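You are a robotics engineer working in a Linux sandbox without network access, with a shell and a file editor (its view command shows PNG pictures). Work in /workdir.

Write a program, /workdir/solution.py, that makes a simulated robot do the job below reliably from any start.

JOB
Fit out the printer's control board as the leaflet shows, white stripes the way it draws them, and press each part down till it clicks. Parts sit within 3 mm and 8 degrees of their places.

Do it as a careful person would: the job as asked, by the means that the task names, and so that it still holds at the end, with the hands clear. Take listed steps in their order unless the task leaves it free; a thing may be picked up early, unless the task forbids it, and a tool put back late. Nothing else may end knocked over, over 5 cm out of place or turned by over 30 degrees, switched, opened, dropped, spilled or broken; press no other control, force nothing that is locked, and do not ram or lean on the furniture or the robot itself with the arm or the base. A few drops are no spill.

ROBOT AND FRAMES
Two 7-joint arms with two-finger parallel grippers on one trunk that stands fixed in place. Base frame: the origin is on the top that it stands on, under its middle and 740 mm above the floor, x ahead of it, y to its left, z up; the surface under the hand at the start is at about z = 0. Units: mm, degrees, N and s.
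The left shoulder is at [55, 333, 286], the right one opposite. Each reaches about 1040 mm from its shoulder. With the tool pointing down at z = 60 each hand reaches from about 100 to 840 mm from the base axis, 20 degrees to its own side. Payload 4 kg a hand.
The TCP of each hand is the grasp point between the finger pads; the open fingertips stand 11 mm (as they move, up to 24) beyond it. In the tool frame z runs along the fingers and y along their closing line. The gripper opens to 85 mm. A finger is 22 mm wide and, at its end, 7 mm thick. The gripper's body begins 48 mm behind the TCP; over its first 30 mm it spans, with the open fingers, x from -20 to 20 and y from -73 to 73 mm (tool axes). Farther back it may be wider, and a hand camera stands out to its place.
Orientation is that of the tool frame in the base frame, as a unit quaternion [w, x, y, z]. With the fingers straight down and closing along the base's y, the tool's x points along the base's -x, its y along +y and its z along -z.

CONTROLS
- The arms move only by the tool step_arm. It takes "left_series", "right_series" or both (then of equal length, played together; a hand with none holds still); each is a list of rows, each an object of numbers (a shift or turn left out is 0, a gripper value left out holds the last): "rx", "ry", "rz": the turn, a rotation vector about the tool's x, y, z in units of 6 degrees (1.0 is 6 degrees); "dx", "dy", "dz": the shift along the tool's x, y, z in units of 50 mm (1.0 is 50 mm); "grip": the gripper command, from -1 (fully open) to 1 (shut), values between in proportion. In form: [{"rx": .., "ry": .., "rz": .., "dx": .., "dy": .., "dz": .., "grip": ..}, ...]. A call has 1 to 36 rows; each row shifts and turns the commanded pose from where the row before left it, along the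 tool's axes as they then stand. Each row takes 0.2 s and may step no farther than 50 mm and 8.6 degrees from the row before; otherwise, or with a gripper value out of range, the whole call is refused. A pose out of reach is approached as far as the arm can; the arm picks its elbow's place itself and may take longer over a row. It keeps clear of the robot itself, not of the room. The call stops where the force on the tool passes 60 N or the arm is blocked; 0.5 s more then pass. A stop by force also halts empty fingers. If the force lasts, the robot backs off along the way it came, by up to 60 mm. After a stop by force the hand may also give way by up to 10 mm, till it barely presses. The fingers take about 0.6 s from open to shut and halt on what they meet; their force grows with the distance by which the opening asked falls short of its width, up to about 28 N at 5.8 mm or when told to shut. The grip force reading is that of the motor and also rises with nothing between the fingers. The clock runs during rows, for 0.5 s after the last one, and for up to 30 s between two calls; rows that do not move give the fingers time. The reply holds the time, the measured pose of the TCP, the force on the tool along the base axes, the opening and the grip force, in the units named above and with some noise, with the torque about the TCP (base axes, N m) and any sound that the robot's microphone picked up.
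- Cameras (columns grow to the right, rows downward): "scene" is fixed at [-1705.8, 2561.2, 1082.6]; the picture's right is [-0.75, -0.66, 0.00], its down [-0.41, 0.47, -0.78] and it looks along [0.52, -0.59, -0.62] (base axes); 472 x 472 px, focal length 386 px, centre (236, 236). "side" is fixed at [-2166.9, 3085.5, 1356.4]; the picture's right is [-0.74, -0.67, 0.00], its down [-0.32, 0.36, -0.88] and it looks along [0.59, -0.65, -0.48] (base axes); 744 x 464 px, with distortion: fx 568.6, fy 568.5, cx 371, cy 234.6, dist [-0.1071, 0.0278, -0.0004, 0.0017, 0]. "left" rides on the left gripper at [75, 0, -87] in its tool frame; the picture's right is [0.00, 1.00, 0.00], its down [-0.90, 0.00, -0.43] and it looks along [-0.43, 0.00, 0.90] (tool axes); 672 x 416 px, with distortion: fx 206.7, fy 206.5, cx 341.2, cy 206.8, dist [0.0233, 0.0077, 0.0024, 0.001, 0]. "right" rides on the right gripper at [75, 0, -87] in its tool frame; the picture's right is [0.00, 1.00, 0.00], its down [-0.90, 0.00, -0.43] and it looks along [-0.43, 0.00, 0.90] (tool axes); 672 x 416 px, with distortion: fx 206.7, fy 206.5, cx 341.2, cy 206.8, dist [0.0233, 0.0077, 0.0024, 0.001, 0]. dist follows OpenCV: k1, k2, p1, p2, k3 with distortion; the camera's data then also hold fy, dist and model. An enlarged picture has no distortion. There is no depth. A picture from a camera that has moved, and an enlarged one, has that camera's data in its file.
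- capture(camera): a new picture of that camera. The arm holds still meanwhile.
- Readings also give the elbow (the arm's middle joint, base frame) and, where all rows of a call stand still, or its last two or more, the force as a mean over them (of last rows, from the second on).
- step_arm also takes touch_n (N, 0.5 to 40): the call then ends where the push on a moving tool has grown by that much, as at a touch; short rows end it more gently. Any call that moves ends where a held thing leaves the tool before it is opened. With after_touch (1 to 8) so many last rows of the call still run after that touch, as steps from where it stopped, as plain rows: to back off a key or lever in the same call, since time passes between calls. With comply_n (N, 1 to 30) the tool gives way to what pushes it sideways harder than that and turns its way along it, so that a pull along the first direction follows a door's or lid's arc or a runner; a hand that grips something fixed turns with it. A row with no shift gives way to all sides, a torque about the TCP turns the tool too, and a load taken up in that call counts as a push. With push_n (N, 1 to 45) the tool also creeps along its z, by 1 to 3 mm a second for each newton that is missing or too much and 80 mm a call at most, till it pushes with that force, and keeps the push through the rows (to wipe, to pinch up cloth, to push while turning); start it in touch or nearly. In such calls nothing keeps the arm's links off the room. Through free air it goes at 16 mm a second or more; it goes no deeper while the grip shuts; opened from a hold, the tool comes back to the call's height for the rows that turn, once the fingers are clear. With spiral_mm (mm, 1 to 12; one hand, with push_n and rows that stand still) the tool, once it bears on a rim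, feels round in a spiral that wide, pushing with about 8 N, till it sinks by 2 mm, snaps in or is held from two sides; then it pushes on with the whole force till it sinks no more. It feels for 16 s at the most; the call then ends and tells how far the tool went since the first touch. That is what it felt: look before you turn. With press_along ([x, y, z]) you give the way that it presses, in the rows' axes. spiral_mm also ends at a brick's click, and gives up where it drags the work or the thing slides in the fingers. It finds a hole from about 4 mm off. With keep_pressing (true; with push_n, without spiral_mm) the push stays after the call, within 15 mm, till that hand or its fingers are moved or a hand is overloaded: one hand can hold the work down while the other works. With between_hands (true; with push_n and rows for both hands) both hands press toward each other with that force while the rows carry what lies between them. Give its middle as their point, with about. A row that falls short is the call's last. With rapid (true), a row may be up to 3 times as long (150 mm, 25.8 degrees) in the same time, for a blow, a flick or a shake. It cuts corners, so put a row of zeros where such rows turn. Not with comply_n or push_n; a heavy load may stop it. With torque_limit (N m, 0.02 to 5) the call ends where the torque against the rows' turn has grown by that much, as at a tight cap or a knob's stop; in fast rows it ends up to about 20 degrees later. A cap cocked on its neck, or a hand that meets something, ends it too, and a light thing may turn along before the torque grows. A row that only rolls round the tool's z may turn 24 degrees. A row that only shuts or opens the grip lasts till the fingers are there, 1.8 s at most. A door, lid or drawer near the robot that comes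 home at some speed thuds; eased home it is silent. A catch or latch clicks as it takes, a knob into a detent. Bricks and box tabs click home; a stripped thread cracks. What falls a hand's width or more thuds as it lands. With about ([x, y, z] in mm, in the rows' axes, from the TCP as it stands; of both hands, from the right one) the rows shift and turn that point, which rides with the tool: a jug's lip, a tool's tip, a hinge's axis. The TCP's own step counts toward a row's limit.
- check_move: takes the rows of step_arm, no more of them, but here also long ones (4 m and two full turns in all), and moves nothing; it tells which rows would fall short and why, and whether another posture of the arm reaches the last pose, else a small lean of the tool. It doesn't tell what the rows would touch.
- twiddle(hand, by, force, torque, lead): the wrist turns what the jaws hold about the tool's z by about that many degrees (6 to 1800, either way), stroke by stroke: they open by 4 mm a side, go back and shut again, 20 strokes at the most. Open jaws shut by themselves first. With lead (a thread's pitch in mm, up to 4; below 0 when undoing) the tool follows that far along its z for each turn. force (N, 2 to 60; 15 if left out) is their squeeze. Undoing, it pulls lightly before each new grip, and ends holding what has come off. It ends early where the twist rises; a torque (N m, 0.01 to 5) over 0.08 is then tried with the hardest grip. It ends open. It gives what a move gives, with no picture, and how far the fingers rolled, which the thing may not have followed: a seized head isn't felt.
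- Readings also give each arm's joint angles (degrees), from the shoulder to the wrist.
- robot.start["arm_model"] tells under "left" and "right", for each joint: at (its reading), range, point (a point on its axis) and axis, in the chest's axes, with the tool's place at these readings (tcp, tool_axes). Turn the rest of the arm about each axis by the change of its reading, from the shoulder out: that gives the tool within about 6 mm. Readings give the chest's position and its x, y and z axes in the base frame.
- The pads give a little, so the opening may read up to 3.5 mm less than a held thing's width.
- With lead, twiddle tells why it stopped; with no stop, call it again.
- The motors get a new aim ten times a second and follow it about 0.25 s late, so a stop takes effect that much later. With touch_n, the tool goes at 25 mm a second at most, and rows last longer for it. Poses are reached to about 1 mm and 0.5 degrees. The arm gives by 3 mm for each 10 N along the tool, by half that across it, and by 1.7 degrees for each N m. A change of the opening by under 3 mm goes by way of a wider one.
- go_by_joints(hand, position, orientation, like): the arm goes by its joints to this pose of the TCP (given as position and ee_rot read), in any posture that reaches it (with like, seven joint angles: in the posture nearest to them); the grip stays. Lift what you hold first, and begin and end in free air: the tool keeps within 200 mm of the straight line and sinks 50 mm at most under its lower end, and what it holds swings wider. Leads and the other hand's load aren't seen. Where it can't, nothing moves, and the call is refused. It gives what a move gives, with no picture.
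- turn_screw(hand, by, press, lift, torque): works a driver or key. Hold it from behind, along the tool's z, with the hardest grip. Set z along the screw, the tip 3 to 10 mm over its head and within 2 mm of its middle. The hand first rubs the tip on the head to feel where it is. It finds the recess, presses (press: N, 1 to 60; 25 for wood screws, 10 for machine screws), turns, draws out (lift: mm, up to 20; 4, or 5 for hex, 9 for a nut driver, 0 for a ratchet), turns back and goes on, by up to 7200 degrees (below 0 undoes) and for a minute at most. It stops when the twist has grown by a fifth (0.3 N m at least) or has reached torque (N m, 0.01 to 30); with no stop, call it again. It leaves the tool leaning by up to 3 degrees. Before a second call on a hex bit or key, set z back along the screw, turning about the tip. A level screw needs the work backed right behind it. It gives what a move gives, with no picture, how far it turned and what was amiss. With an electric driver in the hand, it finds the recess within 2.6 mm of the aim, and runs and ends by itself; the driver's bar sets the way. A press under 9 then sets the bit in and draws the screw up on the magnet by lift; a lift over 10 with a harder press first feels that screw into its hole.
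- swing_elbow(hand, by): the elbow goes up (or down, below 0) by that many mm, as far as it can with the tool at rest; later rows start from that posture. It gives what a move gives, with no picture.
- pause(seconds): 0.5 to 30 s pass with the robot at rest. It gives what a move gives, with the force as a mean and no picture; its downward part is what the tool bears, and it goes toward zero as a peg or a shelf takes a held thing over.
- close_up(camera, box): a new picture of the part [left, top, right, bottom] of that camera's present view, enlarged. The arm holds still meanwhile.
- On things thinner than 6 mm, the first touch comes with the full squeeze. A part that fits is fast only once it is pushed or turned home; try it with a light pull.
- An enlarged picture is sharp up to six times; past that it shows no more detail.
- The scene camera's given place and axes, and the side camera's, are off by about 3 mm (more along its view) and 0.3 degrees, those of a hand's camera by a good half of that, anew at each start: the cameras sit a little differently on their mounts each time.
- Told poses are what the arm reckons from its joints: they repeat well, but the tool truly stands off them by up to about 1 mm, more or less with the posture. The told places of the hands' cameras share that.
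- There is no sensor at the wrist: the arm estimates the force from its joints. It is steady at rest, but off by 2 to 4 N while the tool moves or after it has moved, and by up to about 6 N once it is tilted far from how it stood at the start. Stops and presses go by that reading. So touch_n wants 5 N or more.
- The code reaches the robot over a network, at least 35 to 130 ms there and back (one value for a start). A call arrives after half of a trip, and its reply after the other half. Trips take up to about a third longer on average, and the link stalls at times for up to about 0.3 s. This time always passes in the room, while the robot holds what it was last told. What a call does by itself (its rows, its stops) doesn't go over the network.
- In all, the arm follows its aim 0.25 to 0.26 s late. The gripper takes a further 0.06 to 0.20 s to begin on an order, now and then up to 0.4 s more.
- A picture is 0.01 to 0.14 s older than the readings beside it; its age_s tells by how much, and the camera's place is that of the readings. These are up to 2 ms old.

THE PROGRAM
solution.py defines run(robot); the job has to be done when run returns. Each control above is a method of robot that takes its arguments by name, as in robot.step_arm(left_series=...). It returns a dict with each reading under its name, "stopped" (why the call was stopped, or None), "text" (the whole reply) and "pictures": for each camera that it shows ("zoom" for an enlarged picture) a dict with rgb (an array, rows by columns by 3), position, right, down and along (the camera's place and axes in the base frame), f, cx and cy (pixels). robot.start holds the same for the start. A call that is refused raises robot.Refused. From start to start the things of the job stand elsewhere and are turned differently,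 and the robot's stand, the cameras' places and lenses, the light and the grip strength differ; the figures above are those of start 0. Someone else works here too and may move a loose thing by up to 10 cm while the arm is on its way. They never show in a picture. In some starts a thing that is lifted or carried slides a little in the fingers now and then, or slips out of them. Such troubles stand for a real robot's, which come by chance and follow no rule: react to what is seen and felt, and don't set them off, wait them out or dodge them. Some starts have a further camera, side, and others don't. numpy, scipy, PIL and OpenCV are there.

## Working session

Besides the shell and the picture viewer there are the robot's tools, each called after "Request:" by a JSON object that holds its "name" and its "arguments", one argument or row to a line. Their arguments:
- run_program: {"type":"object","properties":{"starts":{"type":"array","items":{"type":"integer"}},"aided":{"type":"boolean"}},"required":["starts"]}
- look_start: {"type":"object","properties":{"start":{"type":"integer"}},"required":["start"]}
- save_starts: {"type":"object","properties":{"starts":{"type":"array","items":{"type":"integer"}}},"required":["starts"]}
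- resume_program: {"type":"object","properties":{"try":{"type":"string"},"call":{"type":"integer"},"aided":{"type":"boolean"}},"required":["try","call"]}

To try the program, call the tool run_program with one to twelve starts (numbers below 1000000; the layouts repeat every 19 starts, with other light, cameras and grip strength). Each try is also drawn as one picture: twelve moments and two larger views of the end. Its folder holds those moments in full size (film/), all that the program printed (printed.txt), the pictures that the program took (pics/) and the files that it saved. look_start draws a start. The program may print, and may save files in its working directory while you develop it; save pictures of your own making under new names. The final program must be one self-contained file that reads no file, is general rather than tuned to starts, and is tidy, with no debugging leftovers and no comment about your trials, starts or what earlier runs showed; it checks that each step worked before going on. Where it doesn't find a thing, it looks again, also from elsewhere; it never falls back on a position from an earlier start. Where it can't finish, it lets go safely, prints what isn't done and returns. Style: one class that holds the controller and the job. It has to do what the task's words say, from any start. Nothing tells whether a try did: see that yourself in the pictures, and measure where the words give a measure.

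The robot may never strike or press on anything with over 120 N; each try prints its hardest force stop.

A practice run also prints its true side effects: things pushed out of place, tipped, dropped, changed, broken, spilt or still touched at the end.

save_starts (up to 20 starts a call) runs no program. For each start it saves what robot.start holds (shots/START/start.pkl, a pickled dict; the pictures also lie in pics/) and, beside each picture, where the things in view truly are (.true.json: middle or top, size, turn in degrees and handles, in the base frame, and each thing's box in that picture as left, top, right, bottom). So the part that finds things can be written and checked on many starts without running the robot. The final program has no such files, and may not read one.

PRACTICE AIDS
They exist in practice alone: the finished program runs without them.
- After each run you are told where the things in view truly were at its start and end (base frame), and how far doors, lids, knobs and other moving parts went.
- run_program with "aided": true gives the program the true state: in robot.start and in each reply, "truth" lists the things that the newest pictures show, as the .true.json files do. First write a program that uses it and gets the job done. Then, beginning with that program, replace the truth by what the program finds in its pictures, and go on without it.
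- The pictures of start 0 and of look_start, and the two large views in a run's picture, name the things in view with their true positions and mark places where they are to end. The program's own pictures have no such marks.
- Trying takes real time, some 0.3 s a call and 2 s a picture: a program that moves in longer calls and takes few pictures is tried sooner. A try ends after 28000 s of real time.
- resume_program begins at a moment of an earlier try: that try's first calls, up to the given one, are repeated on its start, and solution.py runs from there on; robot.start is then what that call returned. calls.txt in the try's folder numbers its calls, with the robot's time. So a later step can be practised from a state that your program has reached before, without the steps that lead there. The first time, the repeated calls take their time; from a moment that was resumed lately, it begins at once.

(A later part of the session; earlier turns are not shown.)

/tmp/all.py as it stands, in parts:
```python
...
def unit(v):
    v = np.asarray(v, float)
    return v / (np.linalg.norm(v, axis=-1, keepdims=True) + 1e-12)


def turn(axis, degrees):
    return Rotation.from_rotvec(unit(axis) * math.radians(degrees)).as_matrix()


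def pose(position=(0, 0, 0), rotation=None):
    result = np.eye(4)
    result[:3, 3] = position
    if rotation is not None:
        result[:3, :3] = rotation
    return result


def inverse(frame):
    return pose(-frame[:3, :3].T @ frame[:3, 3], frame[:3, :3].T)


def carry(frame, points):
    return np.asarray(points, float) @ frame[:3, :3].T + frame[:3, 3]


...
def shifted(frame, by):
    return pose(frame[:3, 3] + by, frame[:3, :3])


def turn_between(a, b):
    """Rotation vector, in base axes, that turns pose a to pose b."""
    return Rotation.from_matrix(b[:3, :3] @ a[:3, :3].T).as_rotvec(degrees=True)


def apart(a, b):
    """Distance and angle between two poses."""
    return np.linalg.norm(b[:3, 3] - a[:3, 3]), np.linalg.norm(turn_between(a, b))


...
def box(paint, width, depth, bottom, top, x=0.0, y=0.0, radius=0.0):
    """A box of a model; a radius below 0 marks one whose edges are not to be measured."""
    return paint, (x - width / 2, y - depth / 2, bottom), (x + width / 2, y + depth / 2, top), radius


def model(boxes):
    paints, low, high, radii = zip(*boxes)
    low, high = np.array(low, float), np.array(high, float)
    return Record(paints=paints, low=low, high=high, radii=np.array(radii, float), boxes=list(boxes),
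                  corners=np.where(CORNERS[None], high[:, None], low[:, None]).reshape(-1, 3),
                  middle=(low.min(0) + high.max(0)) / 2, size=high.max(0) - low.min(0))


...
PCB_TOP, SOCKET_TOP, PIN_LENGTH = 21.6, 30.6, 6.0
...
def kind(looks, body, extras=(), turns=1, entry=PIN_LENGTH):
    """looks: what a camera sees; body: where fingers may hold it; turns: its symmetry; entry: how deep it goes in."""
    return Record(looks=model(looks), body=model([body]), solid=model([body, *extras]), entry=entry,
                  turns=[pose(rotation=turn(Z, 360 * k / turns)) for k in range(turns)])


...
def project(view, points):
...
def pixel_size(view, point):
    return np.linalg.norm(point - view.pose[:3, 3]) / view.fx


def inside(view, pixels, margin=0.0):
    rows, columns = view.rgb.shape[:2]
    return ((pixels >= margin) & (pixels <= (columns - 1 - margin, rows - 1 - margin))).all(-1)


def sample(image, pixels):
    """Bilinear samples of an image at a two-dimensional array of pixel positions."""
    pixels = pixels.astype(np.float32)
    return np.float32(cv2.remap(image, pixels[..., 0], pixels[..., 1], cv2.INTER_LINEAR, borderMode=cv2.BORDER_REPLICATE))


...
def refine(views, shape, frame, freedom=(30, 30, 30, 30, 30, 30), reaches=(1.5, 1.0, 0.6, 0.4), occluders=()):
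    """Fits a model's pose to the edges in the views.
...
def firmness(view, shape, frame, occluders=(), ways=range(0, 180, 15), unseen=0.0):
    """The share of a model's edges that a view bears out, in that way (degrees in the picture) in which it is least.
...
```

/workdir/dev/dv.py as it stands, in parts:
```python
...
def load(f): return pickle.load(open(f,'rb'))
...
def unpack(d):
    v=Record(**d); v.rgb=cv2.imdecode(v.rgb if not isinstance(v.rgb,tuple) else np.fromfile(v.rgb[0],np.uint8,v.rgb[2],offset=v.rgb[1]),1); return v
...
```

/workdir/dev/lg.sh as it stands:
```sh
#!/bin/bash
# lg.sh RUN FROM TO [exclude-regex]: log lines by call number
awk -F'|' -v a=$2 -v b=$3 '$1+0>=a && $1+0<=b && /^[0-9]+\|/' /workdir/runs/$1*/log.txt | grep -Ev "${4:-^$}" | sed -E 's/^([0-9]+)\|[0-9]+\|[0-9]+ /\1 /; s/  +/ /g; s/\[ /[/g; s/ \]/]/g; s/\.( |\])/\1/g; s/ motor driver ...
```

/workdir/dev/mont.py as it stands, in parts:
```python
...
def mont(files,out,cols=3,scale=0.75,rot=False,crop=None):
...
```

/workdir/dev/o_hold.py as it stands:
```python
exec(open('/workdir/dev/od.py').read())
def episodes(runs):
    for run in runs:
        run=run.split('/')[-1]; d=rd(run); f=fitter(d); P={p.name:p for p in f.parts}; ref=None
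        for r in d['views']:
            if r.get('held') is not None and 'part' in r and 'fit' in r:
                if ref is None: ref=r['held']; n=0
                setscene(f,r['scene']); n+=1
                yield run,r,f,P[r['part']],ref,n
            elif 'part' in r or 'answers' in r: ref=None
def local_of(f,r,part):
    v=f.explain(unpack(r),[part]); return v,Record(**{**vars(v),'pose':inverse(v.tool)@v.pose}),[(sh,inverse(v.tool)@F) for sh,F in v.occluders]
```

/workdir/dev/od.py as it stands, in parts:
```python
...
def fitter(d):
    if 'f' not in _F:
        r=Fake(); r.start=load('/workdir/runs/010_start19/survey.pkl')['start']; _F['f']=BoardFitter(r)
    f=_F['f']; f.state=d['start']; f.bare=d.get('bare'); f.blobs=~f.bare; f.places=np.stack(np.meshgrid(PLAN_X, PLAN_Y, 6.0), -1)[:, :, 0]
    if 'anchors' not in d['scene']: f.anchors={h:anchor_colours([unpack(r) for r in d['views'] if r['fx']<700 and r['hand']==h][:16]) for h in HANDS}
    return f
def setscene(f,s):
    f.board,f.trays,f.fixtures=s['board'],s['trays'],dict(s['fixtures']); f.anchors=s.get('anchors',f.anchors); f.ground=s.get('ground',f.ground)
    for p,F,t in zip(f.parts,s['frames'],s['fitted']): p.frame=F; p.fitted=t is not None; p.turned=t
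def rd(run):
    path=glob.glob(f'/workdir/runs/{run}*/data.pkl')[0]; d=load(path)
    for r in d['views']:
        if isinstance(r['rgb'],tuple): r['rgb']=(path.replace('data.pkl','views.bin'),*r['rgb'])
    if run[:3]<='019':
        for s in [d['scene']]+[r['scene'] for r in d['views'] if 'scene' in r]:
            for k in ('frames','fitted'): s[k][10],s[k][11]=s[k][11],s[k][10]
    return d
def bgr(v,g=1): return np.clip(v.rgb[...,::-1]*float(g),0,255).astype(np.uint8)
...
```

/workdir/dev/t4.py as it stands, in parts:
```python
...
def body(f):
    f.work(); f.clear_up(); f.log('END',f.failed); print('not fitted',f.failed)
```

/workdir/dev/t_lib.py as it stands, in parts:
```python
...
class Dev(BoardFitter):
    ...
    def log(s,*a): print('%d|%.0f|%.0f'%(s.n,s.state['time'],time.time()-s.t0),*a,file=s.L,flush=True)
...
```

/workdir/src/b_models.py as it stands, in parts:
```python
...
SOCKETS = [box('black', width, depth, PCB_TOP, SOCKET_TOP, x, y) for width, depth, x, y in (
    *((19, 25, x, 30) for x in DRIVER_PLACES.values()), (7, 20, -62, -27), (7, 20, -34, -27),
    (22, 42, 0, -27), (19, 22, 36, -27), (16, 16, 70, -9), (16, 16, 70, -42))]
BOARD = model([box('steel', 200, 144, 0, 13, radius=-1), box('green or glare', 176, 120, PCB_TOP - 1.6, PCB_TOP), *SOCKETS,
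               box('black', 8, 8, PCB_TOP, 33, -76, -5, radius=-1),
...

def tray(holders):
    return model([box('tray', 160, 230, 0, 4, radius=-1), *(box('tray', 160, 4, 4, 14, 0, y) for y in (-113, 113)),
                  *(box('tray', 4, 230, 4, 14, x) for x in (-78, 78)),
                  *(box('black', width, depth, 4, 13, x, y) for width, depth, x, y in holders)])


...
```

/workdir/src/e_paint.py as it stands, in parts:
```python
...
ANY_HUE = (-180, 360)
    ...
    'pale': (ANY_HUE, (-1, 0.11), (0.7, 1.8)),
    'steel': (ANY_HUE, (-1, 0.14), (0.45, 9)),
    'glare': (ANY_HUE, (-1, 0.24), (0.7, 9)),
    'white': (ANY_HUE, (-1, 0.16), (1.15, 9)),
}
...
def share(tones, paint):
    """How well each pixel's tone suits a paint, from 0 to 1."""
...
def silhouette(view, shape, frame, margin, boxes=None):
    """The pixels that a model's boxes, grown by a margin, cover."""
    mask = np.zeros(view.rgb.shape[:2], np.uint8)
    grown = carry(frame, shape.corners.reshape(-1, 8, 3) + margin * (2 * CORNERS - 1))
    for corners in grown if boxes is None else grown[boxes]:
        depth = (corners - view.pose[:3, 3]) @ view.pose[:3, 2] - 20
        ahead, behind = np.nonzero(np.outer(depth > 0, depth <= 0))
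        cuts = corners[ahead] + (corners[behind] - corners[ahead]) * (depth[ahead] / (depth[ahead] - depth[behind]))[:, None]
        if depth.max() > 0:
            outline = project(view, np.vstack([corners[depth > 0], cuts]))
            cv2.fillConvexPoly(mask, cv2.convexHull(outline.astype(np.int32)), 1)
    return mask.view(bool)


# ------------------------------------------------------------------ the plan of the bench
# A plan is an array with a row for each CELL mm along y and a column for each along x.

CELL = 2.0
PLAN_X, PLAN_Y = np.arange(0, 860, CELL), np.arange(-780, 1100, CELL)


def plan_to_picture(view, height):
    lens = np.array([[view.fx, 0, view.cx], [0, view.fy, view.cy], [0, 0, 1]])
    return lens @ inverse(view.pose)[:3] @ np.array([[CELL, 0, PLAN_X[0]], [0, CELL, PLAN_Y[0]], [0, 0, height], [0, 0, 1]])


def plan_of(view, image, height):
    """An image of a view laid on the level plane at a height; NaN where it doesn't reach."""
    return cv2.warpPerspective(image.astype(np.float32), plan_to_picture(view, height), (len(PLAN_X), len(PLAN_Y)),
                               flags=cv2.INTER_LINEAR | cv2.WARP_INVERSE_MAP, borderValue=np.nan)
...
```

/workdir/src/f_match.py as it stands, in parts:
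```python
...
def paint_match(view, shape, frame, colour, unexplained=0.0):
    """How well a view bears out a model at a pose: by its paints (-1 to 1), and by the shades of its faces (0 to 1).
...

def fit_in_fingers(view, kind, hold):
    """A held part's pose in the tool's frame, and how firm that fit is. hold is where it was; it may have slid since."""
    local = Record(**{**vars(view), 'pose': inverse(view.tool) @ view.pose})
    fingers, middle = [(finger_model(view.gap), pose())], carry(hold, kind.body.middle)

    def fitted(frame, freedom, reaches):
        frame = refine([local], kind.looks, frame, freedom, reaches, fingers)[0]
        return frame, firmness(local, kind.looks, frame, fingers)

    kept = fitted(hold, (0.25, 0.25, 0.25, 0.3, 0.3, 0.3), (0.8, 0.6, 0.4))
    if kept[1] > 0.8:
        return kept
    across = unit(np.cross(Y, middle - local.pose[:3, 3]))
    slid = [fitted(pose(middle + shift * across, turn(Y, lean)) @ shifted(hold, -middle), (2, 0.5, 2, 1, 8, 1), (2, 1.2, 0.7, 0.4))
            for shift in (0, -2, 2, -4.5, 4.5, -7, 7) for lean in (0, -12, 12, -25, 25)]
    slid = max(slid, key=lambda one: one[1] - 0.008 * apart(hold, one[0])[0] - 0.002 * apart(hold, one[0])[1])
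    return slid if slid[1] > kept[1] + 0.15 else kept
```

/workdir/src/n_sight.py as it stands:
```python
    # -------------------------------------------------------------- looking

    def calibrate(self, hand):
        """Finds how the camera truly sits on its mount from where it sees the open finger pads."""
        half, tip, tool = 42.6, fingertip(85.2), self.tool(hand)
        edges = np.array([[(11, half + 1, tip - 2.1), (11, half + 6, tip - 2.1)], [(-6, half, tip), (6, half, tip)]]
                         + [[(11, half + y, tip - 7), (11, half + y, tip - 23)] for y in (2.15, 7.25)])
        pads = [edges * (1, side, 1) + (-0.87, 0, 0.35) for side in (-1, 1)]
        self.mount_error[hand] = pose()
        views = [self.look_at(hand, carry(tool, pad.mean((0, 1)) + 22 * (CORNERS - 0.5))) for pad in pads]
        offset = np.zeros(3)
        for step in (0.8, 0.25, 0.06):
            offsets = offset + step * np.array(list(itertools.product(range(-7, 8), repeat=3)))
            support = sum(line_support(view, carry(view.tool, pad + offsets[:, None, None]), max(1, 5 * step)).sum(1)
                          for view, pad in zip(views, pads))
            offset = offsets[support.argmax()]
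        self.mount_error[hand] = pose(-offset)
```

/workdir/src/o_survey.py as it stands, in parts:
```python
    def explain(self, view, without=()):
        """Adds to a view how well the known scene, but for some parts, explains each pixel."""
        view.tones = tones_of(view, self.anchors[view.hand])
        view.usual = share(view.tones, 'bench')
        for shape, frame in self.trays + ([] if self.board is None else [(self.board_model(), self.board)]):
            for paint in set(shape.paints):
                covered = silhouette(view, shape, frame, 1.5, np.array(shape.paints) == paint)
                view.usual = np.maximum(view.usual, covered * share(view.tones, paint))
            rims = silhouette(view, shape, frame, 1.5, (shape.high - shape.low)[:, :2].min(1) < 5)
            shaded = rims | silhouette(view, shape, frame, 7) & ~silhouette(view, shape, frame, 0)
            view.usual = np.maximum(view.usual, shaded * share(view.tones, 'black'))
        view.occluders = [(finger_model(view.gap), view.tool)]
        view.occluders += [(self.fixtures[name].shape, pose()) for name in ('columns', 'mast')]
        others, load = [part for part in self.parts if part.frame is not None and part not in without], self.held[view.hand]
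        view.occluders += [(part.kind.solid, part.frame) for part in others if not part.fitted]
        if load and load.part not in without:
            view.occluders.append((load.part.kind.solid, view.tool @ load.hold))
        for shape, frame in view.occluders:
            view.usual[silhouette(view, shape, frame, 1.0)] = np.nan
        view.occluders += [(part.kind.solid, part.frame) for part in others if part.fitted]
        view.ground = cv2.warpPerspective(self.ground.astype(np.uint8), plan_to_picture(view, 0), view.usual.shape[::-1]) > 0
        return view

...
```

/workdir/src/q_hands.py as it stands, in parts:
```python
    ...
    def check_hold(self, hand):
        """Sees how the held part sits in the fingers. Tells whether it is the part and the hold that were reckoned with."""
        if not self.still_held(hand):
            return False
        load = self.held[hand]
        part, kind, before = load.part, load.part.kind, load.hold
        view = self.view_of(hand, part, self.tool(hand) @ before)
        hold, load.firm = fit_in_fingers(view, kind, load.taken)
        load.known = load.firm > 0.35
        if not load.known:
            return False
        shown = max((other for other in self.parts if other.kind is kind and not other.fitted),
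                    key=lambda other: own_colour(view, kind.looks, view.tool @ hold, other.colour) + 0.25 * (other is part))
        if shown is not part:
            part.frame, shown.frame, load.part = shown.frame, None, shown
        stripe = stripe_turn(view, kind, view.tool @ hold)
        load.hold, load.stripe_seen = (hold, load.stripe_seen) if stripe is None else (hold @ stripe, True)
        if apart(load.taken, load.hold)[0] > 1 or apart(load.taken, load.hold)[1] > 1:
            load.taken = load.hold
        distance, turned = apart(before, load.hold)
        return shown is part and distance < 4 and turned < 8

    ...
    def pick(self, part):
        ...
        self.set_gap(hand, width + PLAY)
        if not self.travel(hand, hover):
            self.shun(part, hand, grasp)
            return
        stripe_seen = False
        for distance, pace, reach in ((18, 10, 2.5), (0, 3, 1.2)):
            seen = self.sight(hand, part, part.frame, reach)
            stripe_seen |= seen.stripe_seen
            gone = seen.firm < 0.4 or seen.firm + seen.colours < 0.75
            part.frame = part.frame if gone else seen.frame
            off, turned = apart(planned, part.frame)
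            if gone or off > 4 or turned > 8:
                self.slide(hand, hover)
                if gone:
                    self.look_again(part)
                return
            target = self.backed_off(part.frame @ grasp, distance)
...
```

View /workdir/pics/m.png

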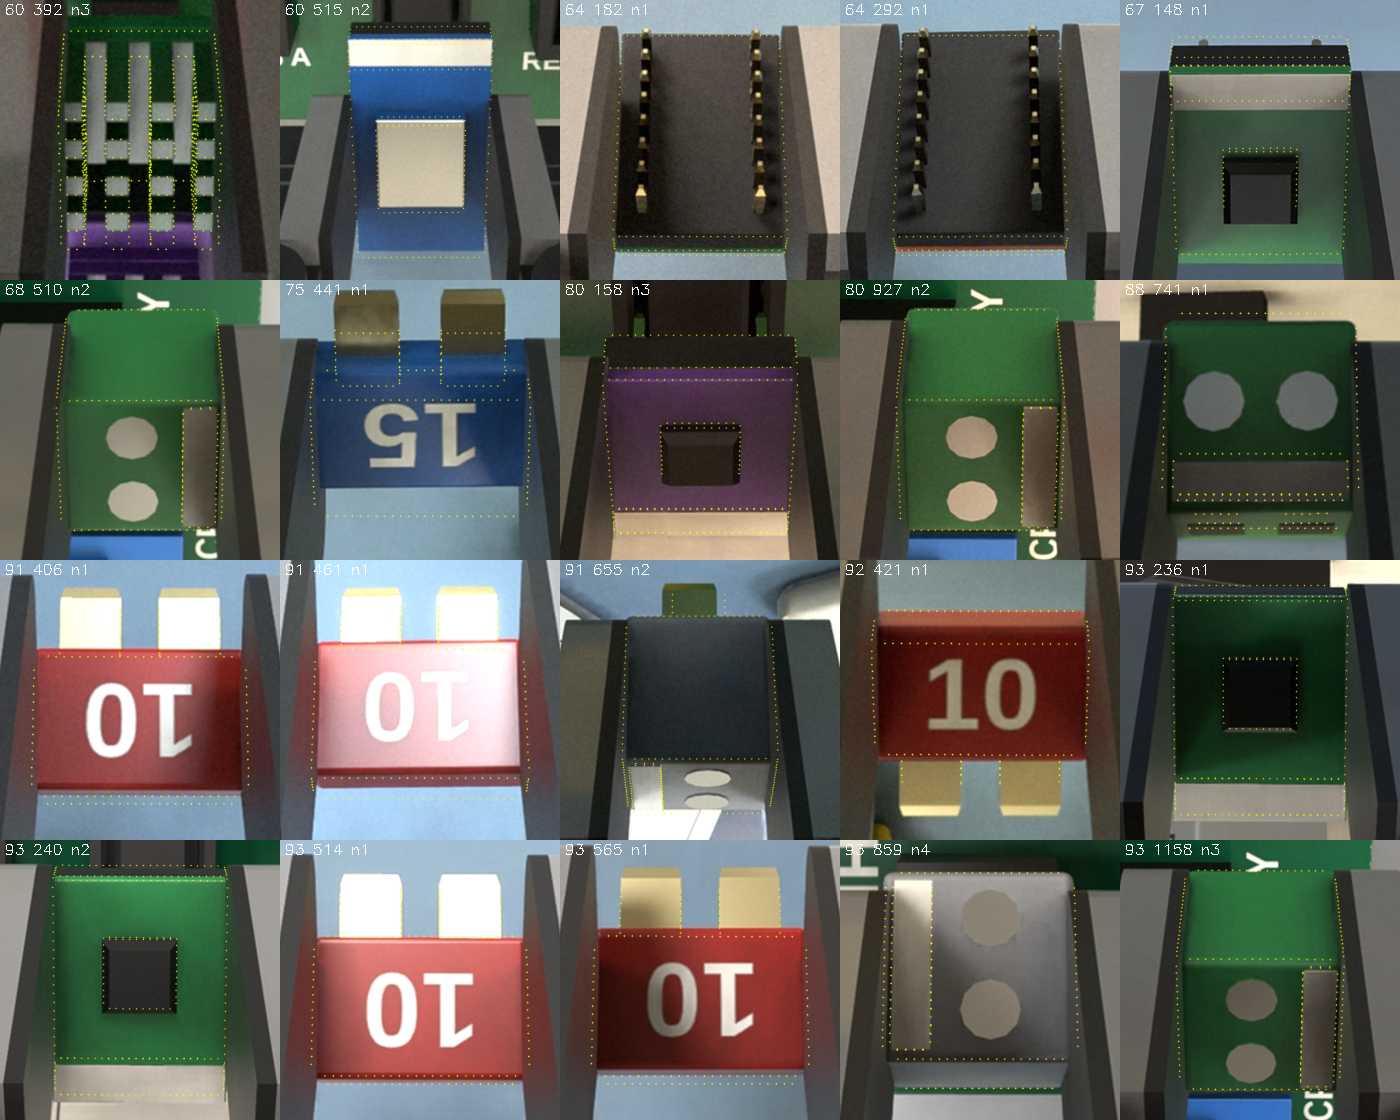

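```bash
cd /workdir && python3 - <<'E'
p='src/f_match.py'; s=open(p).read()
a=s.index("def fit_in_fingers")
s=s[:a]+'''def fit_in_fingers(view, kind, colour, hold):
    """A held part's pose in the tool's frame, and how firm that fit is. hold is where it was; it may have slid since."""
    back, middle = inverse(view.tool), carry(hold, kind.body.middle)
    local = Record(**{**vars(view), 'pose': back @ view.pose})
    occluders = [(shape, back @ frame) for shape, frame in view.occluders]
    across = unit(np.cross(Y, middle - local.pose[:3, 3]))

    def fitted(shift, lean, freedom, reaches):
        start = pose(middle + shift * across, turn(Y, lean)) @ shifted(hold, -middle)
        frame = refine([local], kind.looks, start, freedom, reaches, occluders)[0]
        firm = firmness(local, kind.looks, frame, occluders, ways=[90], unseen=0.5)
        change = 0.03 * np.linalg.norm(carry(frame, kind.body.middle) - middle) + 0.008 * apart(hold, frame)[1]
        return Record(frame=frame, firm=firm, rank=firm - change + SHADE * paint_match(view, kind.looks, view.tool @ frame, colour)[1])

    answers = [fitted(0, 0, (0.3, 0.3, 0.3, 0.4, 0.4, 0.4), (0.8, 0.6, 0.4))]
    answers[0].rank += 0.1
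    if answers[0].firm < 0.8:
        answers += [fitted(shift, lean, (0.8, 0.3, 0.8, 0.5, 3, 0.5), (1.2, 0.8, 0.5, 0.4))
                    for shift in (0, -1.2, 1.2, -2.5, 2.5, -4.5, 4.5, -6.5, 6.5) for lean in (0, -8, 8, -16, 16, -26, 26)]
    best = max(answers, key=lambda one: one.rank)
    return best.frame, best.firm
SHADE=0.4
'''
open(p,'w').write(s)
E
cat > /tmp/c.py <<'E'
exec(open('/workdir/dev/o_hold.py').read())
SHADE=float(sys.argv[1]); rng=np.random.default_rng(1); syn=[]; t0=time.time() if 'time' in dir() else 0
for run,r,f,part,ref,n in episodes(sorted(glob.glob('/workdir/runs/02[01]*'))):
    v,loc,occ=local_of(f,r,part); k=part.kind
    if n==1: taken=ref; prev=ref
    F,firm=fit_in_fingers(v,k,part.colour,taken); m=k.body.middle
    dm=carry(F,m)-carry(prev,m); da=turn_between(prev,F)
    if np.linalg.norm(dm)>1.2 or np.linalg.norm(da)>4 or firm<.5: print(run[-2:],r['call'],part.kind_name[:4],'n%d'%n,dm[[0,2]].round(1),'%.0f f%.2f'%(da[1],firm),flush=True)
    if firm>.35:
        prev=F
        if apart(taken,F)[0]>1 or apart(taken,F)[1]>1: taken=F
    if firm>.8 and rng.random()<.07:
        c=carry(F,m); G=pose(c+rng.uniform(-2.5,2.5,3)*(1,0,1),turn(Y,rng.uniform(-12,12)))@shifted(F,-c)
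        H,fi=fit_in_fingers(v,k,part.colour,G); syn.append((*(H[:3,3]-F[:3,3])[[0,2]],turn_between(F,H)[1]))
S=abs(np.array(syn)); print('SYN',len(S),np.percentile(S,[50,80,95,100],axis=0).T.round(1).tolist())
E
time (python3 /tmp/c.py 0 > /tmp/c0.txt & python3 /tmp/c.py 0.4 > /tmp/c4.txt; wait); paste /tmp/c0.txt /tmp/c4.txt | expand -t 48
```

```text
Still running in the background as job /tmp/bash_jobs.1000/e07496755a81 (pid 16393).
```

```bash
cd /workdir && cat > /tmp/b.py <<'E'
exec(open('/workdir/dev/od.py').read())
d=rd('021_start85'); f=fitter(d); ims=[]; P={p.name:p for p in f.parts}
for r in d['views']:
    if r['call'] in (487,497,517,527,547,557) and 'answers' in r:
        setscene(f,r['scene']); v=unpack(r); im=bgr(v,1.1).copy()
        for sh,F in f.trays:
            for bx in sh.corners.reshape(-1,8,3)[1:]:
                c=project(v,carry(F,bx)).astype(int)
                for a,b in ((1,3),(3,7),(7,5),(5,1)): cv2.line(im,tuple(c[a].tolist()),tuple(c[b].tolist()),(0,255,255),1)
        m=carry(r['answers'][0][1],(0,0,6)); a,b=project(v,[m,m+20*X]).astype(int); cv2.arrowedLine(im,tuple(a.tolist()),tuple(b.tolist()),(255,0,0),2)
        a,b=project(v,[m,m+10*Y]).astype(int); cv2.arrowedLine(im,tuple(a.tolist()),tuple(b.tolist()),(0,160,0),2)
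        ims.append(cv2.resize(im,(504,312),interpolation=cv2.INTER_AREA))
mont(ims,'pics/m.png',3,1)
E
python3 /tmp/b.py && W=140 dev/lg.sh 021_start85 487 530 'identify|look_again|plan|set_gap' | head -24
```

```text
490 tips_over left top [370.51 -229.69 8.73] shift [20.78 -12 0] z[0 0 -1] (9s)
491 slide True z29.8 err[0.4 -0.1 3.6] F[-2 2 8] 
492 slide True z29.8 err[0.6 0.4 -0.2] F[-1 -2 1] 
495 nudge red fuse (20s)
500 tips_over left top [369.43 -229.97 8.73] shift [20.78 -12 0] z[0.23 0.12 -0.97] (9s)
501 slide True z31.8 err[-0.4 -0.1 3.5] F[-2 0 5] 
502 slide True z31.8 err[0.4 0 0.1] F[0 -2 0] 
505 nudge red fuse (20s)
510 tips_over left top [369.59 -230.19 8.73] shift [20.78 -12 0] z[0.23 0.12 -0.97] (10s)
511 slide True z31.8 err[0.1 0.3 3.7] F[-1 1 8] 
512 slide True z31.8 err[1.2 0.1 -0.9] F[-1 -1 1] 
515 nudge red fuse (19s)
520 tips_over left top [371.53 -228.98 8.8] shift [24 0 0] z[0 0 -1]
521 slide True z29.8 err[0.1 -0.4 3.6] F[-2 0 6] 
522 slide True z29.8 err[-0.5 -1.6 3.5] F[-2 -3 5] 
525 nudge red fuse (13s)
530 tips_over left top [371.28 -230.52 8.71] shift [20.78 -12 0] z[0 0 -1] (9s)
```

View /workdir/pics/m.png

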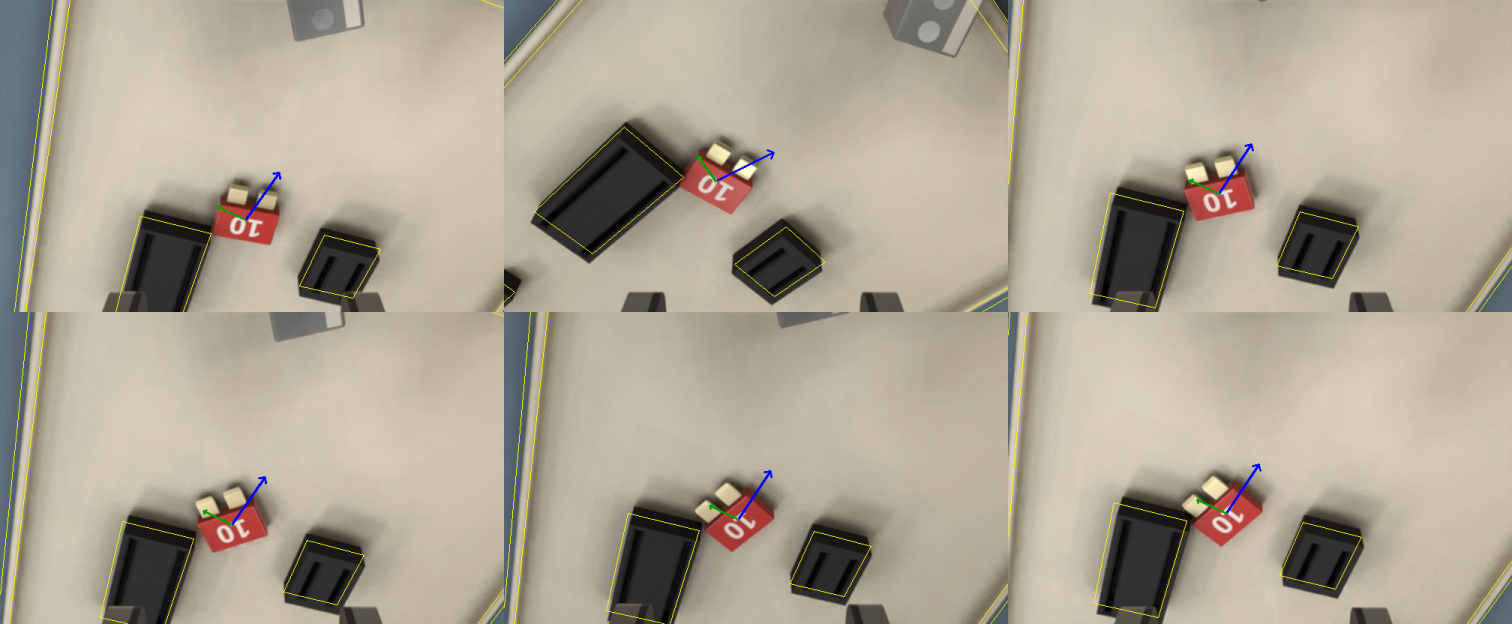

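```bash
cat /tmp/bash_jobs.1000/e07496755a81/stdout /tmp/bash_jobs.1000/e07496755a81/stderr
```

```text
60 228 moto n1 [-0.7  0.1] 10 f1.00             60 228 moto n1 [-0.7  0.1] 10 f1.00
60 234 moto n2 [-0.6  1. ] 7 f1.00              60 234 moto n2 [-0.2  0.2] -14 f0.86
60 560 fuse n1 [-0.2 -0.1] -0 f0.36             60 560 fuse n1 [-0.2 -0.1] -0 f0.36
64 130 moto n1 [-0.4  0. ] 13 f0.98             60 580 fuse n1 [ 0.4 -0.4] 4 f0.98
64 270 moto n2 [1.1 0.5] -15 f0.94              64 130 moto n1 [-0.4  0. ] 13 f0.98
64 545 fuse n2 [ 0.1 -0.1] -5 f1.00             64 270 moto n2 [-0.4  0.1] -7 f0.84
67 148 moto n1 [-0.6 -1.4] -1 f0.94             64 545 fuse n2 [ 0.1 -0.1] -5 f1.00
67 523 fuse n1 [-0.1 -0.2] -5 f1.00             67 148 moto n1 [-0.6 -1.4] -1 f0.94
68 431 fuse n1 [ 0.2 -0.1] -5 f0.97             67 523 fuse n1 [-0.1 -0.2] -5 f1.00
68 510 term n2 [ 0.1 -0.1] 0 f0.46              67 527 fuse n2 [-0.2  0.2] 6 f1.00
71 120 moto n2 [0.9 0.8] -15 f0.94              68 431 fuse n1 [ 0.2 -0.1] -5 f0.97
71 555 fuse n1 [ 0.1 -0. ] -5 f1.00             68 510 term n2 [ 0.1 -0.1] 0 f0.46
75 441 fuse n1 [2.6 0.7] 1 f0.94                71 555 fuse n1 [ 0.1 -0. ] -5 f1.00
78 495 fuse n3 [-0.   0.1] -5 f0.98             75 441 fuse n1 [2.6 0.7] 1 f0.94
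82 492 fuse n1 [0.5 0.3] -5 f0.98               78 495 fuse n3 [-0.   0.1] -5 f0.98
85 577 fuse n1 [-0.5 -0.4] 1 f0.31              82 492 fuse n1 [0.5 0.3] -5 f0.98
88 529 heat n2 [0.6 1.2] -1 f0.91               85 577 fuse n1 [-0.5 -0.4] 1 f0.31
91 542 term n1 [-0.5  0.5] -12 f0.79            88 529 heat n2 [0.6 1.2] -1 f0.91
91 544 term n2 [0.2 0.4] 16 f0.88               91 490 fuse n1 [0.3 0.1] 5 f1.00
92 421 fuse n1 [-0.4 -0.7] -11 f0.97            91 542 term n1 [-0.5  0.5] -12 f0.79
92 460 fuse n1 [-0.  0.] -5 f0.90               91 544 term n2 [0.2 0.4] 16 f0.88
92 464 fuse n2 [-0.4  0.4] 8 f1.00              92 421 fuse n1 [-0.5 -0.5] -19 f1.00
92 530 fuse n1 [0.1 0.1] -5 f0.98               92 460 fuse n1 [-0.  0.] -5 f0.90
92 534 fuse n2 [-0.2  0.3] 6 f1.00              92 464 fuse n2 [-0.4  0.4] 8 f1.00
93 236 moto n1 [ 0.1 -1.4] -6 f0.85             92 530 fuse n1 [0.1 0.1] -5 f0.98
93 514 fuse n1 [-0.1  0.4] 7 f1.00              92 534 fuse n2 [-0.2  0.3] 6 f1.00
93 567 fuse n2 [-0.3  0.5] -6 f0.93             93 236 moto n1 [ 0.1 -1.4] -6 f0.85
93 588 fuse n1 [-0.1 -0.1] -5 f1.00             93 514 fuse n1 [-0.1  0.4] 7 f1.00
93 693 fuse n1 [-0.   0.1] -5 f1.00             93 567 fuse n2 [-0.3  0.5] -6 f0.93
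93 850 term n1 [2.2 0.5] 13 f0.93               93 588 fuse n1 [-0.1 -0.1] -5 f1.00
93 854 term n2 [-1.9 -0.8] -13 f0.82            93 693 fuse n1 [-0.   0.1] -5 f1.00
SYN 62 [[0.4, 0.7, 1.3, 1.7], [0.6, 1.2, 2.1, 4.2], [0.6, 2.9, 7.9, 26.3]]                      SYN 62 [[0.4, 0.7, 1.4, 2.2], [0.6, 1.1, 1.8, 2.1], [0.7, 1.6, 3.2, 12.6]]

real	16m52.752s
user	33m20.521s
sys	0m1.378s
```

```bash
cd /workdir && python3 - <<'E'
p='src/f_match.py'; s=open(p).read()
s=s.replace("SHADE=0.4\n","")
old='''        return Record(frame=frame, firm=firm, rank=firm - change + SHADE * paint_match(view, kind.looks, view.tool @ frame, colour)[1])
'''
new='''        shades = paint_match(view, kind.looks, view.tool @ frame, colour)[1]
        return Record(frame=frame, firm=firm, rank=firm + 0.4 * shades - change)
'''
assert old in s; s=s.replace(old,new); open(p,'w').write(s)
p='src/q_hands.py'; s=open(p).read()
s=s.replace("fit_in_fingers(view, kind, load.taken)","fit_in_fingers(view, kind, part.colour, load.taken)").replace("load.known = load.firm > 0.35","load.known = load.firm > 0.4")
s=s.replace("gone = seen.firm < 0.4 or seen.firm + seen.colours < 0.75","gone = seen.firm < (0.4 if seen.colours > 0.3 else 0.58)")
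open(p,'w').write(s)
E
cat > /tmp/b.py <<'E'
exec(open('/workdir/dev/od.py').read())
ims=[]
for run in ('021_start82','021_start91'):
    d=rd(run); f=fitter(d); r0=next(r for r in d['views'] if 'scene' in r); B=r0['scene']['board']; acc=[]
    g=np.stack(np.meshgrid(np.arange(-100,100,.25),np.arange(72,-72,-.25),PCB_TOP),-1)[:,:,0]
    for r in d['views'][:40]:
        if r['fx']<700:
            v=unpack(r); px=project(v,carry(B,g)); im=sample(v.rgb,px); im[~inside(v,px)]=np.nan; acc.append(im)
    im=np.clip(np.nan_to_num(np.nanmedian(acc,0))[...,::-1]*1.4,0,255).astype(np.uint8).copy()
    for x in range(-100,100,10): cv2.line(im,((x+100)*4,0),((x+100)*4,8 if x%50 else 576),(0,255,255),1)
    for y in range(-70,71,10): cv2.line(im,(0,(72-y)*4),(8 if y%50 else 800,(72-y)*4),(0,255,255),1)
    ims.append(im)
mont(ims,'pics/m.png',2,1)
E
python3 /tmp/b.py 2>/dev/null && sed -n 108,150p src/e_paint.py
```

```text
    step = 2 * CELL
    reach = math.ceil((np.hypot(*shape.size[:2]) / 2 + ring) / step)
    line = np.arange(-2 * reach, 2 * reach + 1) * CELL
    spots = np.stack([*np.meshgrid(line, line), np.full((len(line),) * 2, 100.0)], -1)
    distance, which, _ = cast(shape, spots.reshape(-1, 3), np.tile(-Z, (spots[..., 0].size, 1)))
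    paints = np.where(np.isfinite(distance), np.array([paint_of(name, colour) for name in shape.paints])[which], '')
    paints[(paints == '') & (abs(spots[..., :2]) < shape.size[:2] / 2 + ring).all(-1).ravel()] = 'bench'
    layers = []
    for paint in set(paints) - {''}:
        mask = paints == paint
        height = np.median(np.maximum(0, 100 - distance[mask]))
        layers.append((cv2.pyrDown(paint_plan(views, paint, height)), mask.reshape(len(line), -1) / np.float32(mask.sum() ** 0.75)))
    yaws, scores, found = np.arange(0, 360, 5), [], []
    for yaw in yaws:
        rotation = cv2.getRotationMatrix2D((2 * reach, 2 * reach), -int(yaw), 1)
        scores.append(sum(cv2.filter2D(plan, -1, cv2.pyrDown(cv2.warpAffine(kernel, rotation, kernel.shape)),
                                       borderType=cv2.BORDER_CONSTANT) for plan, kernel in layers))
    scores = np.array(scores) * 4 / sum(kernel.sum() for _, kernel in layers)
    while len(found) < 3:
        k, row, column = np.unravel_index(scores.argmax(), scores.shape)
        found.append((pose((PLAN_X[2 * column], PLAN_Y[2 * row], 0), turn(Z, yaws[k])), scores.max()))
        scores[:, max(0, row - 20):row + 20, max(0, column - 20):column + 20] = 0
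    return found


def rectangles(mask):
    """Covers a mask with rectangles: first row, first column, rows and columns of each."""
    left = mask.copy()
    for row, column in np.argwhere(mask):
        if left[row, column]:
            columns = np.argmin(np.append(mask[row, column:], False))
            rows = np.argmin(np.append(mask[row:, column:column + columns].all(1), False))
            left[row:row + rows, column:column + columns] = False
            yield row, column, rows, columns


def opened(mask, size):
    """The parts of a plan's mask that are at least so many mm wide."""
    square = np.ones((int(size / CELL) | 1,) * 2, np.uint8)
    return cv2.morphologyEx(mask.astype(np.uint8), cv2.MORPH_OPEN, square).view(bool)


def boxes_over(heights):
```

View /workdir/pics/m.png

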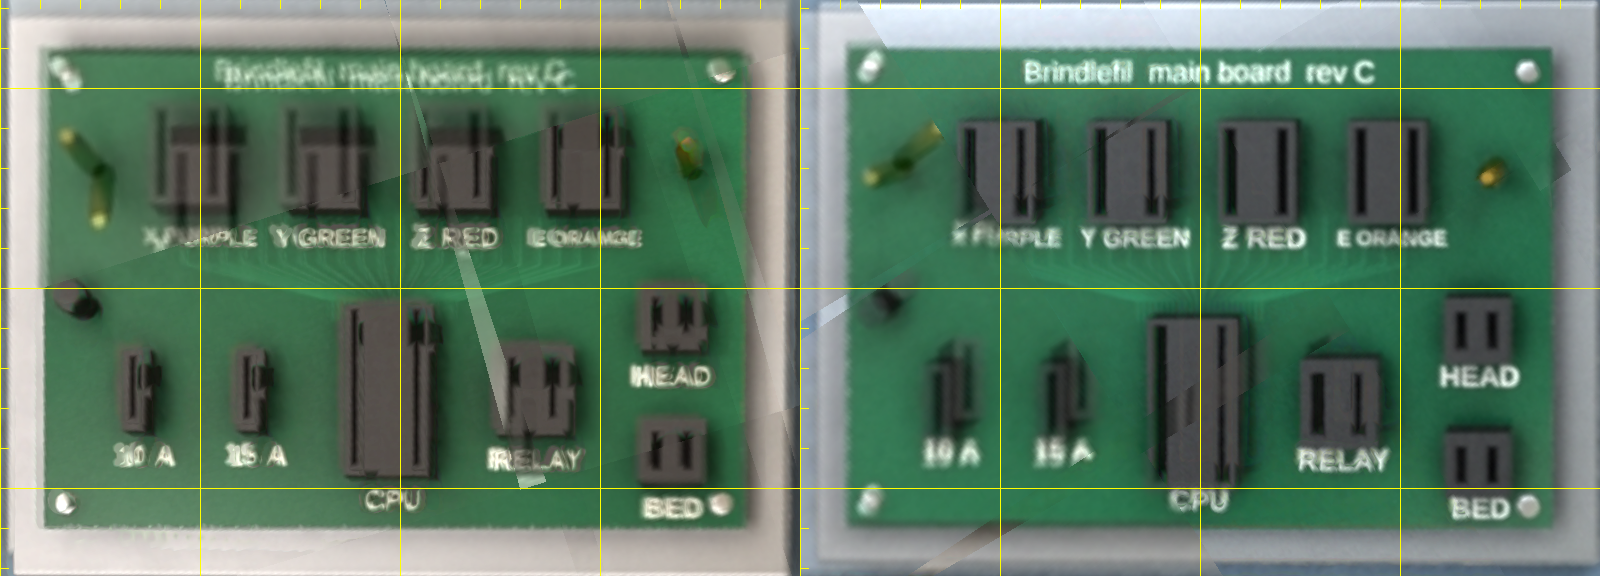

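```bash
cd /workdir && python3 - <<'E'
p='src/b_models.py'; s=open(p).read()
old=s[s.index("BOARD = model("):s.index("def tray(")]
new='''PCB = box('green or glare', 176, 120, PCB_TOP - 1.6, PCB_TOP)
BOARD = model([box('plate', 200, 144, 0, 13, radius=-1), PCB, *SOCKETS, box('black', 8, 8, PCB_TOP, 33, -76, -5, radius=-1),
               *(box('brass', 6, 6, PCB_TOP, 41, x, 30, radius=-1) for x in (-73, 73))])
LETTERING = model([box('', width, 4.5, PCB_TOP, PCB_TOP, x, y) for width, x, y in (
    (88, 0, 54), (124, 0, 12.5), (15, -62, -42), (15, -34, -42), (14, 0, -53), (23, 36, -43), (20, 70, -22), (15, 70, -55),
    *((6, x, y) for x in (-82, 82) for y in (-54, 54)))])


'''
s=s.replace(old,new); open(p,'w').write(s)
p='src/e_paint.py'; s=open(p).read()
s=s.replace("    'steel': (ANY_HUE, (-1, 0.14), (0.45, 9)),\n","    'steel': (ANY_HUE, (-1, 0.14), (0.45, 9)),\n    'plate': (ANY_HUE, (-1, 0.14), (0.45, 9)),\n")
old='''    return mask.view(bool)

'''
new='''    return mask.view(bool)


def bare_board(view, frame):
    """For the paints of the board, how well each pixel suits it: the plate doesn't show through the circuit board,
    and what is lighter than that is round about, but for its lettering, lies on it."""
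    top = silhouette(view, model([PCB]), frame, -0.7)
    bare = top & ~silhouette(view, model(SOCKETS), frame, 1.0) & (share(view.tones, 'green or glare') > 0.5)
    if bare.sum() < 100:
        return {}
    shades, pixel = np.log(view.tones[..., 2] + 0.05), pixel_size(view, carry(frame, PCB_TOP * Z))
    filled = np.clip(np.where(bare, shades, np.median(shades[bare])) * 50 + 150, 0, 255).astype(np.uint8)
    around = cv2.medianBlur(cv2.resize(filled, None, fx=pixel / 2, fy=pixel / 2, interpolation=cv2.INTER_NEAREST), 25)
    lighter = shades - (cv2.resize(around, shades.shape[::-1]) - 150.0) / 50
    even = np.clip(2.5 - lighter / LIGHTER, 0, 1)
    return {'plate': ~top, PCB[0]: np.where(top & ~silhouette(view, LETTERING, frame, 0.8), even, 1).astype(np.float32)}
LIGHTER=0.12
'''
assert s.count(old)==1; s=s.replace(old,new); open(p,'w').write(s)
for p in ('src/n_sight.py','src/o_survey.py'):
    s=open(p).read()
    old='''                view.usual = np.maximum(view.usual, covered * share(view.tones, paint))
'''
    if old in s:
        s=s.replace(old,'''                view.usual = np.maximum(view.usual, covered * share(view.tones, paint) * limits.get(paint, 1))
''').replace('''        view.usual = share(view.tones, 'bench')
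''','''        view.usual, limits = share(view.tones, 'bench'), {} if self.board is None else bare_board(view, self.board)
''')
        open(p,'w').write(s); print(p)
E
cat > /tmp/b.py <<'E'
exec(open('/workdir/dev/od.py').read())
ims=[]
g=lambda a: cv2.cvtColor((np.nan_to_num(a,nan=.5)*255).astype(np.uint8),cv2.COLOR_GRAY2BGR)
for run,names in (('021_start81',('green motor driver','green heat sink')),('021_start91',('green terminal plug','grey terminal plug')),('021_start92',('green heat sink','green motor driver')),('020_start71',('green terminal plug','green heat sink')),('020_start67',('grey terminal plug','green motor driver')),('021_start84',('green heat sink','green terminal plug'))):
    d=rd(run); f=fitter(d); P={p.name:p for p in f.parts}
    for n in names:
        r=[r for r in d['views'] if r.get('part')==n and r.get('held') is None][-1]; setscene(f,r['scene']); v=f.explain(unpack(r),[P[n]])
        ims+=[cv2.resize(im[:,128:544],(260,260),interpolation=cv2.INTER_AREA) for im in (bgr(v,1.2),g(v.usual))]
mont(ims,'pics/m.png',6,1)
E
python3 /tmp/b.py && echo ok
```

```text
src/o_survey.py
ok
```

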